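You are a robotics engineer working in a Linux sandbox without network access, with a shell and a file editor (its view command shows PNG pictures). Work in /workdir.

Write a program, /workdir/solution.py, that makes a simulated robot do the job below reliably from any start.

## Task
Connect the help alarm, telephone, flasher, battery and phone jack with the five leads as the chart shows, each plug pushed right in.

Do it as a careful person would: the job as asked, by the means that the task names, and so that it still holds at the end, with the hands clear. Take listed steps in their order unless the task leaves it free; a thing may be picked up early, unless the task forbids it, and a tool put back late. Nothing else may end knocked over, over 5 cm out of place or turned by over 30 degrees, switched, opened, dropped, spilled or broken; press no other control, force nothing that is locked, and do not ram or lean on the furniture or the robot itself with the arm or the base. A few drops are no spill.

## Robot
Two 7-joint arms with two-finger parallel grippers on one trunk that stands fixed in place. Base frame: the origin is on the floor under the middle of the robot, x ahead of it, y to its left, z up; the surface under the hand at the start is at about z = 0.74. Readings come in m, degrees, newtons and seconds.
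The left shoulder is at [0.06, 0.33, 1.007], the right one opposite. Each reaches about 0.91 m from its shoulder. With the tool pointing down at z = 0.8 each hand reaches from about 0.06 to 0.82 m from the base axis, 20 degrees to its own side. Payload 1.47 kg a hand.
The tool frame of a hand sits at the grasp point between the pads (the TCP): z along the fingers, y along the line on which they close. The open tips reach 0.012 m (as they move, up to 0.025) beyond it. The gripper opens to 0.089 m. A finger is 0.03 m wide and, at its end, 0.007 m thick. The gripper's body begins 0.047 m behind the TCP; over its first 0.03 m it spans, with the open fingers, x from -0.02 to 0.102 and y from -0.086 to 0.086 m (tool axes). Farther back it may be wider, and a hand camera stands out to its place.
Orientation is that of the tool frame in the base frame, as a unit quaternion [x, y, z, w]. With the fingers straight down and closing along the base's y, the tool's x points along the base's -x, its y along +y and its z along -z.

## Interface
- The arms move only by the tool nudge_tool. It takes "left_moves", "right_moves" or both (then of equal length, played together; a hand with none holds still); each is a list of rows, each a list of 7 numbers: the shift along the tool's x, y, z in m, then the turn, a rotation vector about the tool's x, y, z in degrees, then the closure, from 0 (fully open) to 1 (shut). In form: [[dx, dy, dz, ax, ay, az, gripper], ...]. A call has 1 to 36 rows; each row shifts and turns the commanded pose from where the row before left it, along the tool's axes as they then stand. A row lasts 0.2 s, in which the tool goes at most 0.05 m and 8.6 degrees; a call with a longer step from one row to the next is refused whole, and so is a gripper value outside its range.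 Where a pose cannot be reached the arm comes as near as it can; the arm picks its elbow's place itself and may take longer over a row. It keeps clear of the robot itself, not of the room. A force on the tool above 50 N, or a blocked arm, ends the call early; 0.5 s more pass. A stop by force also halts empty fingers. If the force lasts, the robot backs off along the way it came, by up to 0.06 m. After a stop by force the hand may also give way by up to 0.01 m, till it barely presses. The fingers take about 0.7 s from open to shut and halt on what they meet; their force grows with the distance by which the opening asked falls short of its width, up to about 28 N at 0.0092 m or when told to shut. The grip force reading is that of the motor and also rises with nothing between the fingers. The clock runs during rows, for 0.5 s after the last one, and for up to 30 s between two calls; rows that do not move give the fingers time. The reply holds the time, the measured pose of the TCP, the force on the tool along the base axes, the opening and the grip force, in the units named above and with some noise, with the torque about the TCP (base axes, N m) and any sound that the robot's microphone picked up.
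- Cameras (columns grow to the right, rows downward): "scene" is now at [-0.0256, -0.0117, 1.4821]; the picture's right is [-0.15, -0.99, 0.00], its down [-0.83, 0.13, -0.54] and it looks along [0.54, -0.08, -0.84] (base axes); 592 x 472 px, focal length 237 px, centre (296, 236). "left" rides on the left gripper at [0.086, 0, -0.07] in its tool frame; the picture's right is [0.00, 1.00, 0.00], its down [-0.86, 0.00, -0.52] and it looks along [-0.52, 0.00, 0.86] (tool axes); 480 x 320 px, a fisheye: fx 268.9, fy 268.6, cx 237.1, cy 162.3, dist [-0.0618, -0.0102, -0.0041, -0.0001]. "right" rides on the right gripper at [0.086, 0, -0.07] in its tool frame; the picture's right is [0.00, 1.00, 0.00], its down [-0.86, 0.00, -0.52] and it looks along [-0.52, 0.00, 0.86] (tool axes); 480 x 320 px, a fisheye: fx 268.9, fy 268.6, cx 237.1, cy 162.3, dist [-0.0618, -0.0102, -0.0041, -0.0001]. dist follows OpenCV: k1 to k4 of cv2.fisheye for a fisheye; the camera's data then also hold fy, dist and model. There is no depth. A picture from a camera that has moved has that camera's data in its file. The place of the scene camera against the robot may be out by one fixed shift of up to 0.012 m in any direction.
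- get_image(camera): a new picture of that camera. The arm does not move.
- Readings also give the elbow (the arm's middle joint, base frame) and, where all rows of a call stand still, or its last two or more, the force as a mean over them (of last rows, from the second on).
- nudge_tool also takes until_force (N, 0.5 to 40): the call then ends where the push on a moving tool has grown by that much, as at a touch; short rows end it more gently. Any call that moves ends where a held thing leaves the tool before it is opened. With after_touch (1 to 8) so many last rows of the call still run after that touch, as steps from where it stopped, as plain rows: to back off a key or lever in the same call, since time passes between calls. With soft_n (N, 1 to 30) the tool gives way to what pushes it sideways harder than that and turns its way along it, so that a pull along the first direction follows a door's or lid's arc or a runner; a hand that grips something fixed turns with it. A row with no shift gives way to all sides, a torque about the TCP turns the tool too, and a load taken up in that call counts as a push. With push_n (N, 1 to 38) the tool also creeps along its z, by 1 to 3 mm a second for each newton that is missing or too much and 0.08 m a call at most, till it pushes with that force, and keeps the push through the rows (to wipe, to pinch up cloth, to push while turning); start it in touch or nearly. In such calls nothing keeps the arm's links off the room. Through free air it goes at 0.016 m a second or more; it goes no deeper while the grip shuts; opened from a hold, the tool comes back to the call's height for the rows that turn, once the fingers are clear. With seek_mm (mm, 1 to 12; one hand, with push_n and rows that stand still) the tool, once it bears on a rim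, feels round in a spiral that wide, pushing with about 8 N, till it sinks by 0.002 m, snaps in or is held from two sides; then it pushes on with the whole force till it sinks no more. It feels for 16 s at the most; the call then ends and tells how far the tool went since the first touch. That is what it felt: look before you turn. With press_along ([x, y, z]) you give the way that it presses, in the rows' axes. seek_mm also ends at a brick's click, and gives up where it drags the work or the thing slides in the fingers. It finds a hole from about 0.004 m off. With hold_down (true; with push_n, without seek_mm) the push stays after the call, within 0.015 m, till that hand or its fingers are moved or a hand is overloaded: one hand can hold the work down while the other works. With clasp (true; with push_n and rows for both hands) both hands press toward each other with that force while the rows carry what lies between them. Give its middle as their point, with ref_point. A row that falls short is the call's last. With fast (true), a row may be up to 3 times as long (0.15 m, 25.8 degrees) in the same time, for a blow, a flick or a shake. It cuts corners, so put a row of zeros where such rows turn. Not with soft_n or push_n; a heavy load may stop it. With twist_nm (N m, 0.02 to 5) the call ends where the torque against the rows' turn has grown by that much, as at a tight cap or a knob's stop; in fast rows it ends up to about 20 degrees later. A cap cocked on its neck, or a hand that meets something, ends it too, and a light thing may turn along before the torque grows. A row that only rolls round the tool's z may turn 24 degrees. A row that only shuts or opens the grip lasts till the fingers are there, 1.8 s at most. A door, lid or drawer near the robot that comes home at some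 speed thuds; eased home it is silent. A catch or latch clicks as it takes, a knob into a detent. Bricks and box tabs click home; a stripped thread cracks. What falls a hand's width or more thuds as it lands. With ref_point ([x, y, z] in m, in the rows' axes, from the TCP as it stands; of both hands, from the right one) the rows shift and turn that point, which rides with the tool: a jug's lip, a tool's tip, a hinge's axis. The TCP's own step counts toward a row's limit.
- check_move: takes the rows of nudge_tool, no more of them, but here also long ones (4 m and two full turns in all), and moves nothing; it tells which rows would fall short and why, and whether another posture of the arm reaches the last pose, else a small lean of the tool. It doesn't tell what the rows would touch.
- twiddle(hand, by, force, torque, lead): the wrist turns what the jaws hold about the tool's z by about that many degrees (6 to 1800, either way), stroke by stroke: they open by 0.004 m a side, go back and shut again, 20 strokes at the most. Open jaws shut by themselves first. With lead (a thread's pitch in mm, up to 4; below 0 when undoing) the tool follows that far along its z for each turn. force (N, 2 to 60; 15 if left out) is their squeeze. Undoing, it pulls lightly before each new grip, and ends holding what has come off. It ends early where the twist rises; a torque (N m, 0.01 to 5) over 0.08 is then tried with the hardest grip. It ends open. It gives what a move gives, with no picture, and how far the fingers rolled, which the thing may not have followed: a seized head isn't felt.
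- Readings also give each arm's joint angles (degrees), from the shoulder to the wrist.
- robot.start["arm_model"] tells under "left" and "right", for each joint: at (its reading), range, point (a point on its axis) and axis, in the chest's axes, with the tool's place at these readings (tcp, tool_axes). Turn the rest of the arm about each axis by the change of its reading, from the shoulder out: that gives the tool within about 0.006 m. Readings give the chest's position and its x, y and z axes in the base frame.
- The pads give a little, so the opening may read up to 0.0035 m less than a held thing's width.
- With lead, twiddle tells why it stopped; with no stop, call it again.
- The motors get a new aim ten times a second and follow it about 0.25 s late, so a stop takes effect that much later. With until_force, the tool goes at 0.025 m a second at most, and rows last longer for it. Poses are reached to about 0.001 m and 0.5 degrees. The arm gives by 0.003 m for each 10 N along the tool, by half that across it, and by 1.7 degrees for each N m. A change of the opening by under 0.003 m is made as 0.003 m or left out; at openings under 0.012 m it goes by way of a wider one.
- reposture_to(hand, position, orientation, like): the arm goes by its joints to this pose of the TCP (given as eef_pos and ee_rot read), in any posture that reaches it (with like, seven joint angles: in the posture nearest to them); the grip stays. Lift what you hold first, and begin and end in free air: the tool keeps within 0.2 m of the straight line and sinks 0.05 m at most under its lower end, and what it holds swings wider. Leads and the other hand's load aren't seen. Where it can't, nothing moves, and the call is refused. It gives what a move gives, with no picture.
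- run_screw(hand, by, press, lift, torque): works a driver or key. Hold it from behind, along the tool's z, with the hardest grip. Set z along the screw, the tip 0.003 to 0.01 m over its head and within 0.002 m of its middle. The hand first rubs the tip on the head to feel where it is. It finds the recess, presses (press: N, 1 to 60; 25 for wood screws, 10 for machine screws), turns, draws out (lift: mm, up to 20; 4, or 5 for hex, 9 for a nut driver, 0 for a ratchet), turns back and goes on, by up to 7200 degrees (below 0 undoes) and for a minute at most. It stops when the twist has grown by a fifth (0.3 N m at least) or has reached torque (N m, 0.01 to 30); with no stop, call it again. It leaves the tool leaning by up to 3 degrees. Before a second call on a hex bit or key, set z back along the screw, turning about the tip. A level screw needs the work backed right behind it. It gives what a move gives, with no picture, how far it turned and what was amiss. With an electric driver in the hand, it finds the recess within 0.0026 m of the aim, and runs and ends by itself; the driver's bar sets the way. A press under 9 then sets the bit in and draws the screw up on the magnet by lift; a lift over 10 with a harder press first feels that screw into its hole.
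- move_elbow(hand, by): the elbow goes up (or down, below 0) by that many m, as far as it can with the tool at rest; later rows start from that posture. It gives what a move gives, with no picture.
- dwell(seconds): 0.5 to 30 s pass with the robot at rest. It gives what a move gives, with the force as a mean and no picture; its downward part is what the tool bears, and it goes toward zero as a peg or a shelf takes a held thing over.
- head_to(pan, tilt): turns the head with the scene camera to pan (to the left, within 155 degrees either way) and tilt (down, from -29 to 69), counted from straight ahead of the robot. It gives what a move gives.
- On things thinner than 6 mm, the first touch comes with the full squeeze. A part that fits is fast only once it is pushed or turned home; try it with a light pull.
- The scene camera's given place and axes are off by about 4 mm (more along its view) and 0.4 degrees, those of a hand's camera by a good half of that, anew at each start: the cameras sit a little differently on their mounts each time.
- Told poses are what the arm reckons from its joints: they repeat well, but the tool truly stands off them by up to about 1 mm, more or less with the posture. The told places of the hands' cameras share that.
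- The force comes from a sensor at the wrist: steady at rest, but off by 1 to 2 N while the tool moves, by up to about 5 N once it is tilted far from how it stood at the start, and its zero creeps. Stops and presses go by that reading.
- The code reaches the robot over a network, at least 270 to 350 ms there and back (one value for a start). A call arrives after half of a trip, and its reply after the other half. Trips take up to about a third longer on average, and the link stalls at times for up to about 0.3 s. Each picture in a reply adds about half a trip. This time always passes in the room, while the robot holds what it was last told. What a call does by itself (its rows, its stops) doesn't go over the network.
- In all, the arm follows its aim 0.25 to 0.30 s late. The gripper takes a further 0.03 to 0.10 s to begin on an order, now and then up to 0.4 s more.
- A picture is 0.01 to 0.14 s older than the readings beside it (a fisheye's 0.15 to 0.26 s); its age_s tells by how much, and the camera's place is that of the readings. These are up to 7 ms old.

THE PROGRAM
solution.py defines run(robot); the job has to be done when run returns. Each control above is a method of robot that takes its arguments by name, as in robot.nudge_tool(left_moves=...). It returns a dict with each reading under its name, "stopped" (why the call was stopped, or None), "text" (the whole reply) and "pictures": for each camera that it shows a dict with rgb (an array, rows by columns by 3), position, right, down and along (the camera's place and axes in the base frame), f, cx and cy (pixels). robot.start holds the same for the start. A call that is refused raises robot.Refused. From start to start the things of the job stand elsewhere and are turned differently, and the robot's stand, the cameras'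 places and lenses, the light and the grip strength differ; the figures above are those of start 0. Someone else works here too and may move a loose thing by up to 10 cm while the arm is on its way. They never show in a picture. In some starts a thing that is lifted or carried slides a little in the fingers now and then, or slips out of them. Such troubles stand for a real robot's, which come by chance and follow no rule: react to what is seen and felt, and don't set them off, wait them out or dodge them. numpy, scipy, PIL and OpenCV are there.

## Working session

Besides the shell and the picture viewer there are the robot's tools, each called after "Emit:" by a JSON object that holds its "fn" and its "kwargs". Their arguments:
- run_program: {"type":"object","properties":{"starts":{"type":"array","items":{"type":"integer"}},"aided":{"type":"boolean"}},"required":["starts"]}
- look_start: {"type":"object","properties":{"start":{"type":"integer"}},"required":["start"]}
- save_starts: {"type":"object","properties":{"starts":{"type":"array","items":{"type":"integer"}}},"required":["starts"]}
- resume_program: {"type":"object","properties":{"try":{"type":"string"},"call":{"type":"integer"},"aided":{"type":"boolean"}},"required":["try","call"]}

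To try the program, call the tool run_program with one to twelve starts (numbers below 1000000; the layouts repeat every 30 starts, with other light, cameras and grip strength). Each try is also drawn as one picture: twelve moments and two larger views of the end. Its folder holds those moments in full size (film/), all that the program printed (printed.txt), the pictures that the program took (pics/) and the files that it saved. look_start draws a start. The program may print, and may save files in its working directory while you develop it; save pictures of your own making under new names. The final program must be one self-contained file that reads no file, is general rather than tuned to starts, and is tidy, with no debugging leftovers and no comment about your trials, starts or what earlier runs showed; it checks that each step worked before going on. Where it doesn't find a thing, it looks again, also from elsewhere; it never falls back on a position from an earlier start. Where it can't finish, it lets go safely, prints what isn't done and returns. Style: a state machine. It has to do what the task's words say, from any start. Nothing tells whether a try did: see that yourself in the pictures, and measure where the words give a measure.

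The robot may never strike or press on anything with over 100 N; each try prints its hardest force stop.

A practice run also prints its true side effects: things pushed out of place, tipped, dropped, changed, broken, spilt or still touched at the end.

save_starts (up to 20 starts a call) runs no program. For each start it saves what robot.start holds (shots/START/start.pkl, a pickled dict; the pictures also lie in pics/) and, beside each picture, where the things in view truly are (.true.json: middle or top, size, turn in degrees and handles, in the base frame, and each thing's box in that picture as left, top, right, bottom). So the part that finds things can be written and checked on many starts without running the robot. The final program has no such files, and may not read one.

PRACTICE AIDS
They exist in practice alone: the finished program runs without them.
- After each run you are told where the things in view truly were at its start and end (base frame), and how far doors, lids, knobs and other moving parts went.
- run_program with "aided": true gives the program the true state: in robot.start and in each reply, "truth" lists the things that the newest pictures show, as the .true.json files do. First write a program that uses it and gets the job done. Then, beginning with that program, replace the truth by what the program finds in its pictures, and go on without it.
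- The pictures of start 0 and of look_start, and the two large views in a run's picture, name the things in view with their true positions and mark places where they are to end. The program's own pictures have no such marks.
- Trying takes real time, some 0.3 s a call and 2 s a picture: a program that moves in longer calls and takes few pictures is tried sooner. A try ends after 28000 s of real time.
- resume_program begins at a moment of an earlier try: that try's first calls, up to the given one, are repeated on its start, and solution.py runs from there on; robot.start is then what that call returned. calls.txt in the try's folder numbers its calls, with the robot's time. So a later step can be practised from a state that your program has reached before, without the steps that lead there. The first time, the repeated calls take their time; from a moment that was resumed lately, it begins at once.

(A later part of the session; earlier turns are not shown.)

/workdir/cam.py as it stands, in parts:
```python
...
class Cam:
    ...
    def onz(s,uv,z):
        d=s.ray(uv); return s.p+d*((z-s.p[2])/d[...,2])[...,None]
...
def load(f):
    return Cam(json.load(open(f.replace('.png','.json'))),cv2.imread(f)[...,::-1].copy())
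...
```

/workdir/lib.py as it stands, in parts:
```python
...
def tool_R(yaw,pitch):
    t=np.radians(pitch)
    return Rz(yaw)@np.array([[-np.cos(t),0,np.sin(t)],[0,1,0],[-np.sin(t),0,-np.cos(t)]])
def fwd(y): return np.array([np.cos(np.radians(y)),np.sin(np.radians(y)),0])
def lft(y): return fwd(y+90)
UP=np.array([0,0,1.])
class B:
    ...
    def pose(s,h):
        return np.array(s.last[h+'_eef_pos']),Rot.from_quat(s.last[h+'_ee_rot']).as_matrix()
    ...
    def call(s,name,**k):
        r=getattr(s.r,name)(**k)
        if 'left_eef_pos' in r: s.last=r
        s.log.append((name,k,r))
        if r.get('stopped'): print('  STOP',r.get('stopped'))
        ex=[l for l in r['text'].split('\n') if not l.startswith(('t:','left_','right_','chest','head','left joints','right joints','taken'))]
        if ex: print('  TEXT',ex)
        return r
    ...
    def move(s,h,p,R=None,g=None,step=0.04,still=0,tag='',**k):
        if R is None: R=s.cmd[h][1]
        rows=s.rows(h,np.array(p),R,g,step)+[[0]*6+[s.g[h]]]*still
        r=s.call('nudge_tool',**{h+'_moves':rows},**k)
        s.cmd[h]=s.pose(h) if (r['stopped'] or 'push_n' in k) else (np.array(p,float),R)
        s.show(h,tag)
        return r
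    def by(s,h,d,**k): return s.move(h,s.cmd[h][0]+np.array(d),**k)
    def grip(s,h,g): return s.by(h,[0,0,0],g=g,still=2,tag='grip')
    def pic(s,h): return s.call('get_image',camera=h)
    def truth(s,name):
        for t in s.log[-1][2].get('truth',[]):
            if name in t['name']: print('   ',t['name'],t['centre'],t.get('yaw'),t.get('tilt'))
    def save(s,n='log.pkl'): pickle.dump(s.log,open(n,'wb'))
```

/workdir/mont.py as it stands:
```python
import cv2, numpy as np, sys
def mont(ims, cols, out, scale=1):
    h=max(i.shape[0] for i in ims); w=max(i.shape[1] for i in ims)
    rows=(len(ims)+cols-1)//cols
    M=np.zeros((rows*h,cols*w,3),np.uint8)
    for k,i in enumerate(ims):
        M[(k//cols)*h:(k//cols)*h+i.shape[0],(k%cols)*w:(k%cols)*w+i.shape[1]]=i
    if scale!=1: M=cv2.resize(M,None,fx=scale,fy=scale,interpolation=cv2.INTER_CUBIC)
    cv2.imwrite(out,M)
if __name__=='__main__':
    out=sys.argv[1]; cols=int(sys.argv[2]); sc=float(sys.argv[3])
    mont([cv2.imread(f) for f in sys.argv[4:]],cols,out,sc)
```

Emit:
{"fn": "run_program", "kwargs": {"starts": [0], "aided": true}}

```text
start 0: the program ran to its end; ended at 125 s after 79 calls; force stops 0; side effects: cs pack is still touched; picture: runs/005_start0/film.png
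truly, at the start (base frame, m): grey lead middle [0.36, 0.093, 0.744]; grey plug middle [0.466, 0.172, 0.746], turned -75.0 degrees; grey plug middle [0.491, 0.075, 0.746], turned -75.0 degrees; blue lead middle [0.322, 0.147, 0.743]; blue plug middle [0.436, 0.214, 0.746], turned -82.0 degrees; blue plug middle [0.45, 0.115, 0.746], turned -82.0 degrees; yellow lead middle [0.4, -0.333, 0.743]; yellow plug middle [0.532, -0.319, 0.746], turned -106.0 degrees; yellow plug middle [0.504, -0.415, 0.746], turned -106.0 degrees; red lead middle [0.404, -0.056, 0.743]; red plug middle [0.508, 0.024, 0.746], turned -76.0 degrees; red plug middle [0.532, -0.074, 0.746], turned -72.0 degrees; black lead middle [0.379, -0.169, 0.744]; black plug middle [0.438, -0.053, 0.746], turned -52.0 degrees; black plug middle [0.506, -0.131, 0.746], turned -51.0 degrees; big button telephone middle [0.634, 0.197, 0.795], turned -78.0 degrees
truly, at the end (base frame, m): grey lead middle [0.36, 0.093, 0.744]; grey plug middle [0.466, 0.172, 0.746], turned -75.0 degrees; grey plug middle [0.491, 0.075, 0.746], turned -75.0 degrees; blue lead middle [0.322, 0.147, 0.743]; blue plug middle [0.45, 0.115, 0.746], turned -82.0 degrees; yellow lead middle [0.4, -0.333, 0.743]; yellow plug middle [0.532, -0.319, 0.746], turned -106.0 degrees; yellow plug middle [0.504, -0.415, 0.746], turned -106.0 degrees; red lead middle [0.404, -0.056, 0.743]; red plug middle [0.508, 0.024, 0.746], turned -76.0 degrees; red plug middle [0.532, -0.074, 0.746], turned -72.0 degrees; black lead middle [0.379, -0.169, 0.744]; black plug middle [0.438, -0.053, 0.746], turned -52.0 degrees; black plug middle [0.506, -0.131, 0.746], turned -51.0 degrees; backup power pack middle [0.687, -0.207, 0.784], turned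 -84.0 degrees; help alarm unit middle [0.652, -0.022, 0.785], turned -82.0 degrees
anded pose is now the measured one']
67  cmd [0.425  0.1494 0.8882] got [0.425, 0.1494, 0.8882] F [-0.2, -0.2, 0.3] T [0.02, -0.02, -0.01] w 0.0 22.7 t 107.5
  TEXT ['hardest press of base, trunk or arm so far: 33 N', 'stops so far: 2']
68  cmd [ 0.57  -0.215  0.8  ] got [0.5695, -0.2138, 0.7999] F [0.68, 0.38, -0.19] T [-0.01, 0.01, 0.0] w 0.0 22.4 t 110.8
  TEXT ['hardest press of base, trunk or arm so far: 33 N', 'stops so far: 2']
69 bat cmd [ 0.573  -0.2147  0.8   ] got [0.5729, -0.2133, 0.7998] F [0.1, 0.09, 0.08] T [0.0, 0.02, 0.0] w 0.0 23.2 t 112.2
  TEXT ['hardest press of base, trunk or arm so far: 33 N', 'stops so far: 2']
70 bat cmd [ 0.576  -0.2144  0.8   ] got [0.5762, -0.2135, 0.8001] F [0.16, 0.09, 0.04] T [-0.04, 0.04, 0.01] w 0.0 22.6 t 113.6
  TEXT ['hardest press of base, trunk or arm so far: 33 N', 'stops so far: 2']
71 bat cmd [ 0.579  -0.2141  0.8   ] got [0.5787, -0.2128, 0.8001] F [0.06, 0.22, 0.26] T [-0.04, 0.0, 0.0] w 0.0 22.6 t 115.0
  TEXT ['hardest press of base, trunk or arm so far: 33 N', 'stops so far: 2']
72 bat cmd [ 0.5819 -0.2137  0.8   ] got [0.5792, -0.2132, 0.7998] F [-5.22, -0.37, 2.31] T [-0.06, 0.06, 0.01] w 0.0 23.0 t 116.4
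  TEXT ['hardest press of base, trunk or arm so far: 33 N', 'stops so far: 2']
73 bat cmd [ 0.5849 -0.2134  0.8   ] got [0.5794, -0.2132, 0.8] F [-12.79, -1.91, 6.23] T [-0.07, 0.19, 0.03] w 0.0 22.3 t 117.8
  TEXT ['hardest press of base, trunk or arm so far: 33 N', 'stops so far: 2']
74 bat cmd [ 0.5879 -0.2131  0.8   ] got [0.5795, -0.2132, 0.8] F [-18.41, -2.92, 9.06] T [0.04, 0.29, 0.06] w 0.0 22.7 t 119.2
  TEXT ['hardest press of base, trunk or arm so far: 33 N', 'stops so far: 2']
75 bat cmd [ 0.5909 -0.2128  0.8   ] got [0.5796, -0.2132, 0.8002] F [-25.31, -4.33, 12.61] T [-0.08, 0.33, 0.07] w 0.0 23.0 t 120.7
  TEXT ['hardest press of base, trunk or arm so far: 33 N', 'stops so far: 2']
76 bat cmd [ 0.5939 -0.2125  0.8   ] got [0.585, -0.2115, 0.7982] F [-19.02, -2.15, 6.31] T [0.01, 0.31, 0.03] w 0.0 21.7 t 122.0
  TEXT ['hardest press of base, trunk or arm so far: 33 N', 'stops so far: 2']
77 bat cmd [ 0.5969 -0.2122  0.8   ] got [0.588, -0.2112, 0.7975] F [-19.34, -1.71, 5.88] T [-0.16, 0.31, -0.06] w 0.0 22.5 t 123.5
  TEXT ['hardest press of base, trunk or arm so far: 33 N', 'stops so far: 2']
78 bat cmd [ 0.5998 -0.2119  0.8   ] got [0.5882, -0.2111, 0.7976] F [-23.41, -2.29, 7.51] T [-0.05, 0.41, -0.08] w 0.0 22.2 t 124.9
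    backup power pack [0.687, -0.207, 0.784] -84.0 0
```

```bash
cd /workdir; cat $(ls -d runs/* | tail -1)/printed.txt | cut -c1-200 | head -62
```

```text
1  cmd [0.4  0.33 0.8 ] got [0.3996, 0.3313, 0.8003] F [0.5, -0.1, 0.0] T [0.01, 0.06, 0.0] w 0.0888 0.1 t 3.0
  STOP stopped in row 2 (left hand): the arm was blocked (forearm on something outside); the commanded pose is now the measured one
  TEXT ['the left forearm leant on something, up to 22 N', 'stops so far: 1', 'stopped in row 2 (left hand): the arm was blocked (forearm on something outside); the commanded pose is now the measured 
2 0 0 cmd [0.3995 0.3325 0.7987] got [0.3995, 0.3325, 0.7987] F [-0.1, -0.2, -0.1] T [0.04, -0.02, 0.0] w 0.0888 0.1 t 5.3
  TEXT ['the left forearm leant on something, up to 12 N', 'stops so far: 1']
4 touch cmd [0.3995 0.3325 0.7737] got [0.3993, 0.3333, 0.7728] F [0.4, -0.3, 0.0] T [0.05, 0.06, 0.0] w 0.0888 0.1 t 11.7
  TEXT ['stops so far: 1']
5  cmd [0.3995 0.3325 0.7737] got [0.3992, 0.3332, 0.7729] F [0.33, -0.23, -0.04] T [0.02, 0.05, 0.0] w 0.0888 0.1 t 13.0
  TEXT ['stops so far: 1']
6 0 0.4 cmd [0.4   0.33  0.772] got [0.4, 0.3308, 0.7709] F [0.32, 0.17, -0.01] T [-0.03, 0.04, 0.0] w 0.0529 0.0 t 14.8
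  STOP stopped in row 11 (left hand): the force on the tool changed by as much as was asked; the commanded pose now lies on the row's line, as far along as the tool got
  TEXT ['stops so far: 1', "stopped in row 11 (left hand): the force on the tool changed by as much as was asked; the commanded pose now lies on the row's line, as far along as the tool got"]
8 touch cmd [0.4001 0.3306 0.7622] got [0.4001, 0.3306, 0.7622] F [0.2, 0.0, 0.2] T [0.02, 0.06, 0.0] w 0.0529 0.1 t 18.2
  TEXT ['stops so far: 1']
9  cmd [0.4001 0.3306 0.7622] got [0.4001, 0.3305, 0.7622] F [0.33, 0.09, 0.17] T [0.02, 0.05, 0.0] w 0.0529 0.0 t 19.5
  TEXT ['stops so far: 1']
10 0 0.6 cmd [0.4   0.33  0.772] got [0.4, 0.3301, 0.7724] F [0.01, 0.14, -0.04] T [-0.02, 0.02, -0.02] w 0.0359 0.0 t 21.3
  STOP stopped in row 9 (left hand): the force on the tool changed by as much as was asked; the commanded pose now lies on the row's line, as far along as the tool got
  TEXT ['stops so far: 1', "stopped in row 9 (left hand): the force on the tool changed by as much as was asked; the commanded pose now lies on the row's line, as far along as the tool got"]
12 touch cmd [0.3995 0.3299 0.7646] got [0.3995, 0.3299, 0.7646] F [-0.1, -0.2, 0.1] T [0.04, -0.01, 0.0] w 0.0359 0.1 t 24.3
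  TEXT ['stops so far: 1']
13  cmd [0.3995 0.3299 0.7646] got [0.3995, 0.33, 0.7646] F [0.01, -0.22, 0.13] T [0.04, 0.02, 0.0] w 0.0359 0.0 t 25.6
  TEXT ['stops so far: 1']
14 0 0.7 cmd [0.4   0.33  0.772] got [0.4008, 0.3309, 0.7721] F [0.11, 0.43, 0.01] T [-0.06, 0.05, -0.02] w 0.0267 0.0 t 27.4
  STOP stopped in row 10 (left hand): the force on the tool changed by as much as was asked; the commanded pose now lies on the row's line, as far along as the tool got
  TEXT ['stops so far: 1', "stopped in row 10 (left hand): the force on the tool changed by as much as was asked; the commanded pose now lies on the row's line, as far along as the tool got"]
16 touch cmd [0.4005 0.3305 0.7651] got [0.4005, 0.3305, 0.7651] F [0.1, -0.3, 1.2] T [0.07, 0.07, 0.0] w 0.0267 0.0 t 30.5
  TEXT ['stops so far: 1']
17  cmd [0.4005 0.3305 0.7651] got [0.4004, 0.3305, 0.7651] F [0.35, -0.32, 0.58] T [0.07, 0.08, -0.01] w 0.0267 0.0 t 31.8
  TEXT ['stops so far: 1']
18 0 0.8 cmd [0.4   0.33  0.772] got [0.3994, 0.3304, 0.7714] F [0.0, -0.09, -0.05] T [0.01, 0.0, -0.01] w 0.0181 0.1 t 33.6
  STOP stopped in row 9 (left hand): the force on the tool changed by as much as was asked; the commanded pose now lies on the row's line, as far along as the tool got
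  TEXT ['stops so far: 1', "stopped in row 9 (left hand): the force on the tool changed by as much as was asked; the commanded pose now lies on the row's line, as far along as the tool got"]
20 touch cmd [0.4002 0.3297 0.7653] got [0.4002, 0.3297, 0.7653] F [0.2, 0.0, 0.2] T [0.01, 0.04, -0.01] w 0.0181 0.1 t 36.5
  TEXT ['stops so far: 1']
21  cmd [0.4002 0.3297 0.7653] got [0.4001, 0.3296, 0.7653] F [0.17, 0.14, 0.41] T [0.0, 0.04, -0.01] w 0.0181 0.0 t 37.8
  TEXT ['stops so far: 1']
22 0 0.85 cmd [0.4   0.33  0.772] got [0.399, 0.3301, 0.7716] F [0.17, -0.15, 0.39] T [0.04, 0.03, -0.01] w 0.0127 0.0 t 39.6
  STOP stopped in row 9 (left hand): the force on the tool changed by as much as was asked; the commanded pose now lies on the row's line, as far along as the tool got
  TEXT ['stops so far: 1', "stopped in row 9 (left hand): the force on the tool changed by as much as was asked; the commanded pose now lies on the row's line, as far along as the tool got"]
24 touch cmd [0.3998 0.3306 0.7651] got [0.3998, 0.3306, 0.7651] F [0.4, 0.0, 0.3] T [0.02, 0.05, 0.0] w 0.0127 0.0 t 42.5
  TEXT ['stops so far: 1']
25  cmd [0.3998 0.3306 0.7651] got [0.3997, 0.3305, 0.7651] F [0.43, -0.01, 0.24] T [0.01, 0.07, 0.0] w 0.0127 0.0 t 43.8
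  TEXT ['stops so far: 1']
26 0 1.0 cmd [0.4   0.33  0.772] got [0.3999, 0.3299, 0.7722] F [-0.13, 0.13, 0.08] T [0.01, -0.01, -0.01] w 0.0 22.3 t 45.6
  STOP stopped in row 10 (left hand): the force on the tool changed by as much as was asked; the commanded pose now lies on the row's line, as far along as the tool got
  TEXT ['stops so far: 1', "stopped in row 10 (left hand): the force on the tool changed by as much as was asked; the commanded pose now lies on the row's line, as far along as the tool got"]
28 touch cmd [0.3999 0.3297 0.7644] got [0.3999, 0.3297, 0.7644] F [0.0, 0.4, 0.8] T [-0.01, 0.02, 0.0] w 0.0 22.5 t 48.8
  TEXT ['stops so far: 1']
29  cmd [0.3999 0.3297 0.7644] got [0.3999, 0.3297, 0.7644] F [0.14, 0.19, 0.32] T [0.0, 0.03, -0.01] w 0.0 22.5 t 50.1
  TEXT ['stops so far: 1']
30 10 0.85 cmd [0.4   0.33  0.772] got [0.4002, 0.3298, 0.772] F [-0.12, -0.4, 0.57] T [0.07, 0.03, 0.0] w 0.0127 0.1 t 52.1
  STOP stopped in row 7 (left hand): the force on the tool changed by as much as was asked; the commanded pose now lies on the row's line, as far along as the tool got
  TEXT ['stops so far: 1', "stopped in row 7 (left hand): the force on the tool changed by as much as was asked; the commanded pose now lies on the row's line, as far along as the tool got"]
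31 touch cmd [0.4002 0.3298 0.7673] got [0.4002, 0.3298, 0.7673] F [-0.4, -0.2, 0.2] T [0.04, -0.04, 0.0] w 0.0127 0.1 t 54.3
  TEXT ['stops so far: 1']
32  cmd [0.4002 0.3298 0.7673] got [0.4001, 0.3298, 0.7673] F [-0.13, -0.28, 0.39] T [0.05, -0.03, 0.0] w 0.0127 0.0 t 55.6
  TEXT ['stops so far: 1']
33 10 0.7 cmd [0.4   0.33  0.772] got [0.3991, 0.33, 0.7719] F [-0.17, -0.07, 0.41] T [0.02, 0.03, -0.01] w 0.0267 0.1 t 57.4
  STOP stopped in row 7 (left hand): the force on the tool changed by as much as was asked; the commanded pose now lies on the row's line, as far along as the tool got
  TEXT ['stops so far: 1', "stopped in row 7 (left hand): the force on the tool changed by as much as was asked; the commanded pose now lies on the row's line, as far along as the tool got"]
34 touch cmd [0.3991 0.3297 0.7673] got [0.3991, 0.3297, 0.7673] F [-0.2, -0.3, 0.6] T [0.04, -0.03, 0.01] w 0.0267 0.1 t 59.7
```

```bash
cd /workdir; D=$(ls -d runs/* | tail -1); grep -v "TEXT \['stops so far: .'\]" $D/printed.txt | grep -v "as much as was asked" | cut -c1-170 | sed -n 32,72p; python3 - <<E
import pickle
L=pickle.load(open('$D/log.pkl','rb'))
for i in (0,1,3,5,64,65,66):
    r=L[i][2]; print(i,r['left_joint angles'],r['left_elbow'],r['left_eef_pos'])
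E
```

```text
36 15 0.85 cmd [0.4   0.33  0.772] got [0.4, 0.3307, 0.7715] F [-0.43, -0.07, 0.36] T [-0.02, -0.03, -0.01] w 0.0127 0.1 t 62.8
37 touch cmd [0.4005 0.3302 0.7682] got [0.4005, 0.3302, 0.7682] F [-0.5, 0.0, 1.2] T [0.05, 0.01, 0.0] w 0.0127 0.0 t 64.8
38  cmd [0.4005 0.3302 0.7682] got [0.4005, 0.3302, 0.7682] F [-0.13, -0.11, 0.98] T [0.03, 0.01, -0.01] w 0.0127 0.0 t 66.0
39  cmd [0.4 0.3 0.8] got [0.3996, 0.3, 0.8001] F [-0.3, 0.0, 0.3] T [0.01, -0.01, -0.01] w 0.0 22.4 t 67.3
40  cmd [0.53  0.175 0.8  ] got [0.5304, 0.1755, 0.7999] F [0.6, -0.22, 0.16] T [-0.02, 0.02, -0.01] w 0.0 22.7 t 69.6
42 tel cmd [0.5329 0.1756 0.8   ] got [0.5324, 0.1761, 0.8012] F [0.1, -0.04, 0.53] T [0.01, 0.03, 0.0] w 0.0 22.7 t 71.4
43 tel cmd [0.5359 0.1762 0.8   ] got [0.5353, 0.1765, 0.801] F [-0.03, -0.04, 0.03] T [0.02, -0.01, 0.0] w 0.0 22.6 t 72.8
44 tel cmd [0.5388 0.1769 0.8   ] got [0.5385, 0.177, 0.801] F [0.2, -0.41, 0.42] T [0.06, 0.05, 0.02] w 0.0 22.5 t 74.2
45 tel cmd [0.5417 0.1775 0.8   ] got [0.5417, 0.1778, 0.8011] F [-0.16, -0.29, 0.27] T [0.04, -0.01, 0.0] w 0.0 22.1 t 75.6
46 tel cmd [0.5447 0.1781 0.8   ] got [0.5423, 0.1775, 0.8007] F [-4.56, -0.59, 1.77] T [0.05, 0.04, 0.05] w 0.0 22.6 t 77.0
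47 tel cmd [0.5476 0.1787 0.8   ] got [0.544, 0.177, 0.8004] F [-8.92, -0.44, 3.54] T [0.05, 0.13, 0.07] w 0.0 22.7 t 78.4
48 tel cmd [0.5505 0.1794 0.8   ] got [0.5462, 0.1773, 0.7998] F [-8.37, -1.92, 2.15] T [0.02, 0.1, 0.06] w 0.0 22.6 t 79.8
49 tel cmd [0.5535 0.18   0.8   ] got [0.5499, 0.1785, 0.7993] F [-6.93, -1.98, -0.4] T [0.07, 0.07, 0.06] w 0.0 22.3 t 81.2
50 tel cmd [0.5564 0.1806 0.8   ] got [0.5528, 0.1795, 0.7997] F [-7.37, -1.28, 0.65] T [0.03, 0.15, 0.07] w 0.0 22.7 t 82.7
51 tel cmd [0.5593 0.1812 0.8   ] got [0.5552, 0.1798, 0.7994] F [-7.28, -1.14, 1.44] T [0.02, 0.18, 0.05] w 0.0 21.9 t 84.0
    big button telephone [0.646, 0.199, 0.795] -78.0 0
53  cmd [0.53  0.175 0.8  ] got [0.5305, 0.176, 0.8007] F [-0.1, -0.3, -0.1] T [0.06, 0.0, -0.01] w 0.0 22.6 t 85.5
54  cmd [ 0.545 -0.035  0.8  ] got [0.5459, -0.0352, 0.801] F [-0.14, -0.59, 0.5] T [0.05, -0.04, 0.01] w 0.0 22.4 t 87.9
55 alarm cmd [ 0.548  -0.0346  0.8   ] got [0.5484, -0.0344, 0.801] F [-0.18, -0.38, 0.39] T [0.06, -0.01, 0.0] w 0.0 22.3 t 89.3
56 alarm cmd [ 0.551  -0.0343  0.8   ] got [0.5511, -0.0338, 0.8012] F [-0.03, -0.27, 0.53] T [0.04, 0.01, 0.0] w 0.0 22.6 t 90.7
57 alarm cmd [ 0.5539 -0.0339  0.8   ] got [0.5547, -0.0332, 0.8011] F [-0.17, -0.15, 0.22] T [0.01, 0.0, -0.01] w 0.0 22.0 t 92.1
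58 alarm cmd [ 0.5569 -0.0335  0.8   ] got [0.5575, -0.0337, 0.8011] F [0.1, -0.14, 0.39] T [0.02, 0.0, -0.01] w 0.0 22.7 t 93.5
59 alarm cmd [ 0.5599 -0.0332  0.8   ] got [0.5592, -0.0336, 0.8015] F [-3.48, 0.9, 1.66] T [0.03, 0.04, 0.05] w 0.0 22.4 t 94.9
60 alarm cmd [ 0.5629 -0.0328  0.8   ] got [0.5592, -0.0336, 0.8015] F [-7.6, 1.22, 2.26] T [0.07, 0.11, 0.07] w 0.0 22.3 t 96.3
61 alarm cmd [ 0.5658 -0.0324  0.8   ] got [0.5605, -0.0349, 0.8015] F [-9.71, 0.78, 2.6] T [0.08, 0.11, 0.07] w 0.0 22.1 t 97.7
62 alarm cmd [ 0.5688 -0.0321  0.8   ] got [0.563, -0.0353, 0.8014] F [-9.76, -0.34, 2.57] T [0.06, 0.16, 0.05] w 0.0 22.7 t 99.1
63 alarm cmd [ 0.5718 -0.0317  0.8   ] got [0.5662, -0.0351, 0.8015] F [-10.06, -1.17, 2.18] T [0.0, 0.15, 0.03] w 0.0 22.2 t 100.5
64 alarm cmd [ 0.5748 -0.0313  0.8   ] got [0.5692, -0.0348, 0.8018] F [-10.05, -1.1, 2.2] T [-0.01, 0.17, 0.03] w 0.0 22.4 t 101.9
    help alarm unit [0.652, -0.022, 0.785] -82.0 0
66  cmd [0.45 0.   0.82] got [0.4513, -0.0005, 0.8218] F [0.2, 0.2, 0.2] T [-0.03, 0.05, -0.02] w 0.0 22.9 t 104.7
  STOP stopped in row 7 (left hand): the arm was blocked (forearm on something outside); the commanded pose is now the measured one
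  TEXT ['the left forearm leant on something, up to 59 N', 'hardest press of base, trunk or arm so far: 33 N', 'stops so far: 2', 'stopped in row 7 (left hand): the arm w
67  cmd [0.425  0.1494 0.8882] got [0.425, 0.1494, 0.8882] F [-0.2, -0.2, 0.3] T [0.02, -0.02, -0.01] w 0.0 22.7 t 107.5
  TEXT ['hardest press of base, trunk or arm so far: 33 N', 'stops so far: 2']
68  cmd [ 0.57  -0.215  0.8  ] got [0.5695, -0.2138, 0.7999] F [0.68, 0.38, -0.19] T [-0.01, 0.01, 0.0] w 0.0 22.4 t 110.8
  TEXT ['hardest press of base, trunk or arm so far: 33 N', 'stops so far: 2']
69 bat cmd [ 0.573  -0.2147  0.8   ] got [0.5729, -0.2133, 0.7998] F [0.1, 0.09, 0.08] T [0.0, 0.02, 0.0] w 0.0 23.2 t 112.2
  TEXT ['hardest press of base, trunk or arm so far: 33 N', 'stops so far: 2']
70 bat cmd [ 0.576  -0.2144  0.8   ] got [0.5762, -0.2135, 0.8001] F [0.16, 0.09, 0.04] T [-0.04, 0.04, 0.01] w 0.0 22.6 t 113.6
  TEXT ['hardest press of base, trunk or arm so far: 33 N', 'stops so far: 2']
71 bat cmd [ 0.579  -0.2141  0.8   ] got [0.5787, -0.2128, 0.8001] F [0.06, 0.22, 0.26] T [-0.04, 0.0, 0.0] w 0.0 22.6 t 115.0
0 [23.5, -6.0, -24.5, 155.2, -5.0, 30.4, -176.6] [0.084, 0.3429, 1.303] [0.3996, 0.3313, 0.8003]
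1 [77.3, -27.4, -82.8, 152.4, -45.4, 40.7, -147.3] [0.0819, 0.467, 1.2698] [0.3995, 0.3325, 0.7987]
3 [87.3, -24.1, -94.6, 152.7, -46.9, 34.4, -146.5] [0.106, 0.456, 1.2729] [0.3993, 0.3333, 0.7728]
5 [88.8, -23.9, -95.9, 152.6, -47.1, 34.0, -146.0] [0.1099, 0.4552, 1.273] [0.4, 0.3308, 0.7709]Traceback (most recent call last):
  File "<stdin>", line 4, in <module>
KeyError: 'left_joint angles'
```

View /workdir/runs/005_start0/film.png

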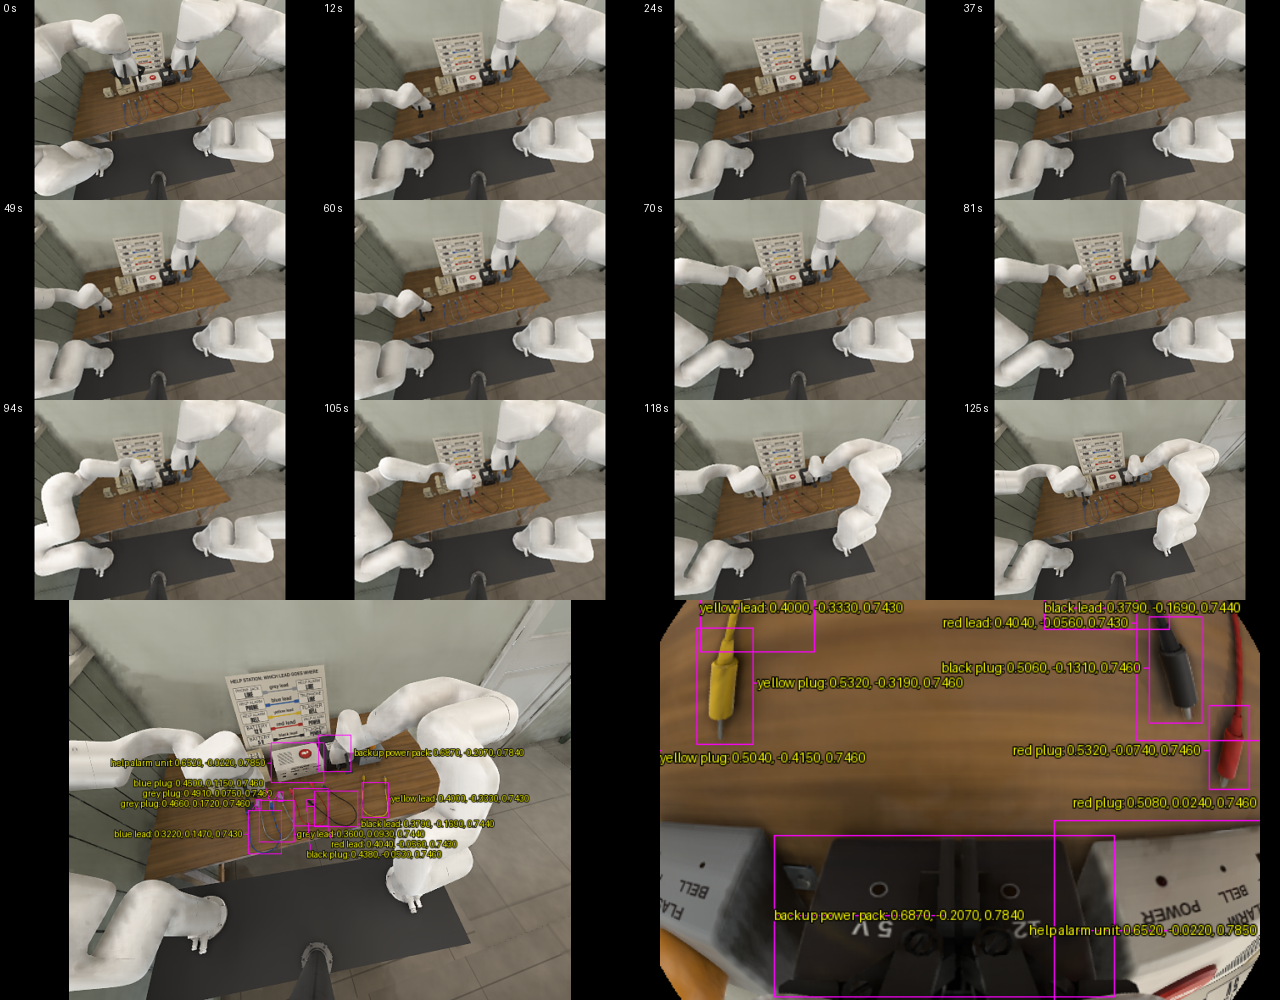

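```bash
cd /workdir; python3 - <<'E'
from cam import *
D='runs/004_start0/pics/'
L=[load(D+f'{n:03d}_left.png') for n in (3,7,10,14,17,21)]
def px(x,y): return np.array([(x%960+.5)/2-.5,(y%640+.5)/2-.5])
a=L[2].onz(px(395,1008),0.743); b=L[2].onz(px(565,1018),0.743); print(a,b,np.degrees(np.arctan2(-(b-a)[0],(b-a)[1])))
c=load('shots/0/pics/000_scene.png')
for n,uv,z in [('tabL near',(89,332),.74),('tabL far',(117,165),.74),('tabR near',(463,236),.74),('tabR far',(395,131),.74),('wallfloor',(70,335),0),('corner',(100,165),0.74)]: print(n,c.onz(np.array(uv),z))
E
python3 - <<'E'
import re
s=open('/workdir/lib.py').read()
s=s.replace("'right joints','taken'))","'right joints','taken','stops so far','stopped in','hardest'))")
open('/workdir/lib.py','w').write(s)
E
cat lib.py > solution.py; cat >> solution.py <<'E'
def job(b,h,c,yaw,front,nose,S,syaw,name,dev):
    P=10
    p=np.array([*c,0.7683])+fwd(yaw)*(front-0.003-0.0191)
    b.move(h,p+UP*0.05,tool_R(yaw,P),g=0.62)
    b.move(h,p,step=0.01,still=2,tag='down')
    b.grip(h,1); b.pic(h)
    b.by(h,UP*0.0285,step=0.01,still=2); b.pic(h); b.truth(name)
    t=np.array([*S,0.7683+0.0285])-fwd(syaw)*(0.0221+nose)
    b.move(h,t-fwd(syaw)*0.03,tool_R(syaw,P),step=0.02,still=2); b.pic(h)
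    b.move(h,t-fwd(syaw)*0.004,still=2); b.pic(h); b.truth(name)
    b.move(h,t-fwd(syaw)*0.002,still=2)
    for i in range(14):
        r=b.by(h,fwd(syaw)*0.002,still=2,tag='in')
        d=(np.array(r[h+'_eef_pos'])-t); F=np.array(r[h+'_mean force'])
        print('     depth %.1f lat %.1f z %.1f  F %.1f %.1f %.1f'%(1e3*d@fwd(syaw),1e3*d@lft(syaw),1e3*d[2],F@fwd(syaw),F@lft(syaw),F[2]))
        if F@fwd(syaw)<-18: break
    b.pic(h); b.truth(name); b.truth(dev)
    b.move(h,b.pose(h)[0],still=2)
    b.grip(h,0.7)
    b.by(h,UP*0.04,step=0.01); b.by(h,-fwd(syaw)*0.03,still=2); b.pic(h); b.truth(name)
def run(robot):
    b=B(robot)
    job(b,'left',(0.466,0.172),15,0.0115,0.013,(0.5434,0.3376),15,'grey plug','xx')
    job(b,'left',(0.450,0.115),8,0.0115,0.013,(0.5613,0.1815),12,'blue plug','tele')
    b.move('left',[0.42,0.2,0.95],tool_R(15,10))
    job(b,'right',(0.532,-0.074),18,0.013,0.010,(0.5986,-0.1871),6,'red plug','pack')
    b.save()
E
```

```text
[0.55142576 0.31190007 0.743     ] [0.54534631 0.36489984 0.743     ] 6.543629757552221
tabL near [0.20973116 0.57072374 0.74      ]
tabL far [0.96458346 0.67444211 0.74      ]
tabR near [ 0.35594205 -0.70090129  0.74      ]
tabR far [ 1.01987416 -0.69735411  0.74      ]
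wallfloor [4.43745624e-01 1.25629602e+00 2.22044605e-16]
corner [0.9765722  0.75225027 0.74      ]
```

```bash
cd /workdir; sed -i 's/(0.5434,0.3376),15/(0.5434,0.3376),6.5/' solution.py
```

```text
(no output)
```

Emit:
{"fn": "run_program", "kwargs": {"starts": [0], "aided": true}}

```text
start 0: the program ran to its end; ended at 118 s after 86 calls; force stops 0; side effects: none; picture: runs/006_start0/film.png
truly, at the start (base frame, m): grey lead middle [0.36, 0.093, 0.744]; grey plug middle [0.466, 0.172, 0.746], turned -75.0 degrees; grey plug middle [0.491, 0.075, 0.746], turned -75.0 degrees; blue lead middle [0.322, 0.147, 0.743]; blue plug middle [0.436, 0.214, 0.746], turned -82.0 degrees; blue plug middle [0.45, 0.115, 0.746], turned -82.0 degrees; yellow lead middle [0.4, -0.333, 0.743]; yellow plug middle [0.532, -0.319, 0.746], turned -106.0 degrees; yellow plug middle [0.504, -0.415, 0.746], turned -106.0 degrees; red lead middle [0.404, -0.056, 0.743]; red plug middle [0.508, 0.024, 0.746], turned -76.0 degrees; red plug middle [0.532, -0.074, 0.746], turned -72.0 degrees; black lead middle [0.379, -0.169, 0.744]; black plug middle [0.438, -0.053, 0.746], turned -52.0 degrees; black plug middle [0.506, -0.131, 0.746], turned -51.0 degrees; big button telephone middle [0.634, 0.197, 0.795], turned -78.0 degrees
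truly, at the end (base frame, m): grey lead middle [0.451, 0.229, 0.76]; grey plug middle [0.534, 0.336, 0.776], turned -83.0 degrees; grey plug middle [0.579, 0.12, 0.751], turned -142.0 degrees; blue lead middle [0.394, 0.15, 0.748]; blue plug middle [0.436, 0.214, 0.746], turned -85.0 degrees; blue plug middle [0.56, 0.179, 0.775], turned -78.0 degrees; yellow lead middle [0.4, -0.333, 0.743]; yellow plug middle [0.532, -0.319, 0.746], turned -106.0 degrees; yellow plug middle [0.504, -0.415, 0.746], turned -106.0 degrees; red lead middle [0.434, -0.109, 0.748]; red plug middle [0.508, 0.024, 0.746], turned -64.0 degrees; red plug middle [0.578, -0.191, 0.774], turned -84.0 degrees; black lead middle [0.382, -0.174, 0.744]; black plug middle [0.44, -0.055, 0.747], turned -42.0 degrees; black plug middle [0.505, -0.131, 0.746], turned -51.0 degrees; backup power pack middle [0.679, -0.208, 0.784], turned -84.0 degrees
 90
69  cmd [ 0.5368 -0.1936  0.7968] got [0.5365, -0.1931, 0.7963] F [0.16, -0.13, 0.05] T [0.05, 0.02, 0.01] w 0.0127 27.8 t 97.1
71  cmd [ 0.5627 -0.1909  0.7968] got [0.5623, -0.1915, 0.7964] F [0.51, 0.15, -0.07] T [-0.02, 0.01, 0.0] w 0.0127 27.9 t 99.0
    red plug [0.508, 0.024, 0.746] -65.0 90
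    red plug [0.572, -0.19, 0.775] -84.0 90
73  cmd [ 0.5647 -0.1907  0.7968] got [0.5643, -0.191, 0.7965] F [-0.78, -0.25, 0.5] T [-0.01, 0.05, -0.01] w 0.0127 27.7 t 100.8
74 in cmd [ 0.5667 -0.1905  0.7968] got [0.5649, -0.1918, 0.7965] F [-3.72, -3.0, 2.1] T [-0.07, 0.0, -0.08] w 0.0127 27.8 t 102.2
     depth -1.9 lat -1.2 z -0.3  F -4.0 -2.6 2.1
75 in cmd [ 0.5687 -0.1902  0.7968] got [0.566, -0.1916, 0.7966] F [-6.13, -3.08, 2.96] T [-0.05, 0.04, -0.07] w 0.0127 27.8 t 103.6
     depth -0.8 lat -1.1 z -0.2  F -6.4 -2.4 3.0
76 in cmd [ 0.5707 -0.19    0.7968] got [0.5665, -0.1916, 0.7967] F [-9.43, -3.39, 4.41] T [-0.09, 0.08, -0.08] w 0.0127 28.0 t 105.0
     depth -0.3 lat -1.1 z -0.1  F -9.7 -2.4 4.4
77 in cmd [ 0.5726 -0.1898  0.7968] got [0.5675, -0.1915, 0.7964] F [-11.61, -4.15, 4.93] T [-0.11, 0.08, -0.1] w 0.0127 27.9 t 106.4
     depth 0.7 lat -1.1 z -0.4  F -12.0 -2.9 4.9
78 in cmd [ 0.5746 -0.1896  0.7968] got [0.5679, -0.1915, 0.7965] F [-13.23, -4.39, 4.78] T [-0.07, 0.11, -0.1] w 0.0127 27.8 t 107.8
     depth 1.1 lat -1.2 z -0.3  F -13.6 -3.0 4.8
79 in cmd [ 0.5766 -0.1894  0.7968] got [0.569, -0.1914, 0.7963] F [-16.48, -3.76, 5.63] T [-0.09, 0.23, -0.07] w 0.0127 28.0 t 109.2
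     depth 2.2 lat -1.2 z -0.5  F -16.8 -2.0 5.6
80 in cmd [ 0.5786 -0.1892  0.7968] got [0.5693, -0.1913, 0.796] F [-19.55, -5.12, 7.47] T [-0.1, 0.28, -0.09] w 0.0127 28.0 t 110.6
     depth 2.5 lat -1.1 z -0.8  F -20.0 -3.0 7.5
    red plug [0.508, 0.024, 0.746] -64.0 90
    red plug [0.578, -0.191, 0.774] -84.0 94
    backup power pack [0.679, -0.208, 0.784] -84.0 0
82  cmd [ 0.5693 -0.1913  0.796 ] got [0.5687, -0.1915, 0.7954] F [-2.31, -0.26, -2.11] T [-0.08, 0.19, -0.01] w 0.0127 28.3 t 112.4
83 grip cmd [ 0.5693 -0.1913  0.796 ] got [0.5694, -0.1911, 0.7967] F [-0.2, 0.06, -0.3] T [-0.03, 0.06, 0.01] w 0.0267 0.1 t 114.0
84  cmd [ 0.5693 -0.1913  0.836 ] got [0.5699, -0.1913, 0.837] F [0.5, 0.2, 0.2] T [-0.03, 0.08, 0.0] w 0.0267 0.1 t 115.8
85  cmd [ 0.5395 -0.1944  0.836 ] got [0.5396, -0.1945, 0.8366] F [-0.23, 0.05, 0.2] T [-0.02, 0.02, 0.0] w 0.0267 0.1 t 117.2
    red plug [0.508, 0.024, 0.746] -64.0 90
    red plug [0.578, -0.191, 0.774] -84.0 95
```

```bash
cd /workdir; D=$(ls -d runs/* | tail -1); grep -v " in cmd" $D/printed.txt | cut -c1-170; python3 mont.py v/a.png 4 1 $(ls $D/pics/*.png | tail -n +4)
```

```text
1  cmd [0.4558 0.1693 0.8183] got [0.4552, 0.1692, 0.8179] F [-0.2, -0.3, 0.2] T [0.03, -0.02, 0.0] w 0.034 0.0 t 2.5
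2 down cmd [0.4558 0.1693 0.7683] got [0.4554, 0.1692, 0.7686] F [-0.13, -0.33, 0.29] T [0.03, -0.01, 0.01] w 0.034 0.2 t 4.8
3 grip cmd [0.4558 0.1693 0.7683] got [0.4554, 0.1692, 0.7687] F [-0.23, -0.27, 0.64] T [0.04, 0.0, 0.01] w 0.0151 27.7 t 6.7
5  cmd [0.4558 0.1693 0.7968] got [0.4556, 0.1693, 0.797] F [-0.18, -0.09, 0.04] T [0.01, -0.01, 0.0] w 0.0151 28.0 t 8.9
    grey plug [0.466, 0.172, 0.775] -75.0 90
    grey plug [0.491, 0.075, 0.746] -75.0 90
7  cmd [0.4787 0.3302 0.7968] got [0.4788, 0.3299, 0.7972] F [-0.09, -0.06, 0.06] T [0.03, -0.02, 0.01] w 0.0151 27.9 t 12.3
9  cmd [0.5046 0.3332 0.7968] got [0.5044, 0.3331, 0.7967] F [0.33, -0.18, 0.06] T [0.0, 0.02, -0.01] w 0.0151 28.1 t 14.1
    grey plug [0.515, 0.334, 0.775] -83.0 90
    grey plug [0.492, 0.078, 0.747] -109.0 87
11  cmd [0.5065 0.3334 0.7968] got [0.5062, 0.3327, 0.797] F [0.18, -0.28, 0.18] T [0.04, 0.05, 0.0] w 0.0151 28.1 t 15.9
     depth -0.1 lat -0.1 z 0.2  F -0.4 -0.1 0.1
     depth 2.2 lat -0.6 z 0.3  F -0.3 0.0 0.4
     depth 4.3 lat 0.2 z 1.0  F -1.7 0.4 2.4
     depth 4.8 lat -0.2 z 1.2  F -3.4 1.0 2.4
     depth 6.1 lat 0.1 z 1.2  F -5.0 1.5 3.3
     depth 8.0 lat 0.1 z 1.3  F -5.1 0.4 3.2
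     depth 8.9 lat 0.2 z 1.1  F -6.9 0.5 4.2
     depth 9.7 lat 0.3 z 1.4  F -9.8 1.2 5.6
     depth 12.0 lat -0.1 z 1.2  F -10.1 1.3 5.7
  TEXT ['heard: snap']
     depth 13.8 lat 0.0 z 1.2  F -10.1 1.3 5.8
     depth 14.6 lat 0.2 z 1.4  F -12.3 1.4 7.2
     depth 14.7 lat 0.3 z 1.4  F -17.4 1.3 9.8
     depth 14.9 lat 0.3 z 1.3  F -21.3 1.9 11.5
    grey plug [0.534, 0.336, 0.776] -83.0 90
    grey plug [0.492, 0.078, 0.747] -111.0 87
26  cmd [0.5233 0.3356 0.7981] got [0.523, 0.3356, 0.7979] F [-1.92, 0.64, -0.94] T [0.05, 0.17, -0.02] w 0.0149 28.1 t 36.0
27 grip cmd [0.5233 0.3356 0.7981] got [0.5238, 0.3355, 0.7989] F [-0.5, -0.18, 0.02] T [0.06, -0.02, 0.0] w 0.0267 0.0 t 37.6
28  cmd [0.5233 0.3356 0.8381] got [0.5234, 0.3355, 0.8398] F [-0.2, -0.2, -0.1] T [0.03, -0.03, -0.01] w 0.0267 0.1 t 39.5
29  cmd [0.4935 0.3322 0.8381] got [0.4943, 0.332, 0.8394] F [-0.23, -0.25, 0.13] T [0.03, 0.05, -0.01] w 0.0267 0.0 t 40.9
    grey plug [0.534, 0.336, 0.776] -83.0 91
    grey plug [0.492, 0.078, 0.747] -111.0 87
31  cmd [0.4395 0.1135 0.8183] got [0.4405, 0.1128, 0.8197] F [-0.1, -0.1, 0.1] T [0.03, -0.01, -0.01] w 0.034 0.0 t 43.3
32 down cmd [0.4395 0.1135 0.7683] got [0.4407, 0.1131, 0.7695] F [-0.02, -0.24, 0.53] T [0.02, 0.02, -0.01] w 0.034 0.1 t 45.7
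33 grip cmd [0.4395 0.1135 0.7683] got [0.4407, 0.1132, 0.7699] F [0.23, 0.28, 1.16] T [0.04, 0.01, -0.01] w 0.0159 28.3 t 47.5
35  cmd [0.4395 0.1135 0.7968] got [0.4402, 0.1132, 0.7977] F [-0.67, -0.07, 0.0] T [0.04, -0.07, -0.02] w 0.0159 27.9 t 49.7
    blue plug [0.436, 0.214, 0.746] -82.0 90
    blue plug [0.452, 0.115, 0.775] -81.0 90
37  cmd [0.4976 0.168  0.7968] got [0.4981, 0.1684, 0.7981] F [-0.06, -0.06, 0.16] T [0.05, -0.01, 0.0] w 0.0159 27.7 t 52.1
39  cmd [0.5231 0.1734 0.7968] got [0.5237, 0.1732, 0.7983] F [0.05, -0.18, 0.09] T [0.04, -0.04, -0.01] w 0.0159 27.7 t 54.0
    blue plug [0.436, 0.214, 0.746] -85.0 90
    blue plug [0.535, 0.176, 0.776] -77.0 90
41  cmd [0.525  0.1738 0.7968] got [0.5257, 0.173, 0.798] F [-0.36, -0.14, -0.11] T [0.03, -0.02, -0.01] w 0.0159 27.9 t 55.8
     depth 0.6 lat -0.3 z 1.4  F -1.0 0.4 1.0
     depth 1.1 lat -0.1 z 1.5  F -3.9 0.6 2.2
     depth 1.1 lat -0.1 z 1.5  F -6.6 1.2 3.4
     depth 1.0 lat -0.2 z 1.9  F -11.0 1.8 5.3
     depth 1.2 lat -0.2 z 1.9  F -15.1 3.6 7.3
     depth 3.1 lat -0.1 z 1.0  F -15.7 2.9 6.7
     depth 4.9 lat -0.8 z 0.4  F -14.8 2.3 5.0
     depth 10.2 lat -1.2 z -0.2  F -8.1 0.1 0.8
     depth 10.3 lat -1.2 z -0.1  F -11.8 1.1 2.4
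     depth 15.1 lat -1.1 z -0.4  F -6.0 -0.5 -0.5
     depth 15.2 lat -1.1 z -0.3  F -8.7 -0.2 0.0
     depth 18.4 lat -1.2 z -0.4  F -6.6 -0.4 -1.3
     depth 20.7 lat -1.2 z -0.3  F -6.7 -0.5 -1.6
     depth 22.7 lat -1.1 z -0.4  F -7.2 -0.4 -1.3
    blue plug [0.436, 0.214, 0.746] -85.0 90
    blue plug [0.56, 0.18, 0.775] -78.0 94
    big button telephone [0.65, 0.201, 0.795] -77.0 0
57  cmd [0.5494 0.1778 0.7964] got [0.5494, 0.1778, 0.7965] F [-0.86, -0.69, -6.05] T [-0.05, 0.29, -0.04] w 0.0149 28.4 t 77.3
58 grip cmd [0.5494 0.1778 0.7964] got [0.5496, 0.1777, 0.7965] F [-0.53, -0.26, 0.0] T [0.04, 0.01, 0.0] w 0.0267 0.1 t 79.7
59  cmd [0.5494 0.1778 0.8364] got [0.55, 0.1784, 0.8386] F [-0.1, -0.3, 0.3] T [0.05, -0.01, 0.0] w 0.0267 0.1 t 81.5
60  cmd [0.5201 0.1716 0.8364] got [0.521, 0.1719, 0.839] F [-0.24, -0.33, 0.46] T [0.04, 0.03, 0.0] w 0.0267 0.0 t 82.9
    blue plug [0.436, 0.214, 0.746] -85.0 90
    blue plug [0.56, 0.179, 0.775] -78.0 93
62  cmd [0.42 0.2  0.95] got [0.421, 0.2004, 0.9528] F [0.4, -0.4, 0.3] T [0.04, 0.06, 0.0] w 0.0267 0.0 t 85.1
63  cmd [ 0.5233 -0.0768  0.8183] got [0.5235, -0.0771, 0.8187] F [0.1, 0.2, 0.3] T [-0.04, 0.0, 0.0] w 0.034 0.2 t 87.9
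64 down cmd [ 0.5233 -0.0768  0.7683] got [0.523, -0.0774, 0.7677] F [0.13, 0.1, -0.01] T [-0.03, 0.01, 0.0] w 0.034 0.0 t 90.3
65 grip cmd [ 0.5233 -0.0768  0.7683] got [0.523, -0.0773, 0.768] F [-0.04, -0.04, 0.33] T [0.02, 0.03, 0.01] w 0.0127 28.0 t 92.1
67  cmd [ 0.5233 -0.0768  0.7968] got [0.5231, -0.0774, 0.7968] F [0.03, 0.05, -0.09] T [0.0, 0.04, 0.0] w 0.0127 27.5 t 94.3
    red plug [0.508, 0.024, 0.746] -76.0 90
    red plug [0.533, -0.074, 0.775] -72.0 90
69  cmd [ 0.5368 -0.1936  0.7968] got [0.5365, -0.1931, 0.7963] F [0.16, -0.13, 0.05] T [0.05, 0.02, 0.01] w 0.0127 27.8 t 97.1
71  cmd [ 0.5627 -0.1909  0.7968] got [0.5623, -0.1915, 0.7964] F [0.51, 0.15, -0.07] T [-0.02, 0.01, 0.0] w 0.0127 27.9 t 99.0
    red plug [0.508, 0.024, 0.746] -65.0 90
    red plug [0.572, -0.19, 0.775] -84.0 90
73  cmd [ 0.5647 -0.1907  0.7968] got [0.5643, -0.191, 0.7965] F [-0.78, -0.25, 0.5] T [-0.01, 0.05, -0.01] w 0.0127 27.7 t 100.8
     depth -1.9 lat -1.2 z -0.3  F -4.0 -2.6 2.1
     depth -0.8 lat -1.1 z -0.2  F -6.4 -2.4 3.0
     depth -0.3 lat -1.1 z -0.1  F -9.7 -2.4 4.4
     depth 0.7 lat -1.1 z -0.4  F -12.0 -2.9 4.9
     depth 1.1 lat -1.2 z -0.3  F -13.6 -3.0 4.8
     depth 2.2 lat -1.2 z -0.5  F -16.8 -2.0 5.6
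     depth 2.5 lat -1.1 z -0.8  F -20.0 -3.0 7.5
    red plug [0.508, 0.024, 0.746] -64.0 90
    red plug [0.578, -0.191, 0.774] -84.0 94
    backup power pack [0.679, -0.208, 0.784] -84.0 0
82  cmd [ 0.5693 -0.1913  0.796 ] got [0.5687, -0.1915, 0.7954] F [-2.31, -0.26, -2.11] T [-0.08, 0.19, -0.01] w 0.0127 28.3 t 112.4
83 grip cmd [ 0.5693 -0.1913  0.796 ] got [0.5694, -0.1911, 0.7967] F [-0.2, 0.06, -0.3] T [-0.03, 0.06, 0.01] w 0.0267 0.1 t 114.0
84  cmd [ 0.5693 -0.1913  0.836 ] got [0.5699, -0.1913, 0.837] F [0.5, 0.2, 0.2] T [-0.03, 0.08, 0.0] w 0.0267 0.1 t 115.8
85  cmd [ 0.5395 -0.1944  0.836 ] got [0.5396, -0.1945, 0.8366] F [-0.23, 0.05, 0.2] T [-0.02, 0.02, 0.0] w 0.0267 0.1 t 117.2
    red plug [0.508, 0.024, 0.746] -64.0 90
    red plug [0.578, -0.191, 0.774] -84.0 95
```

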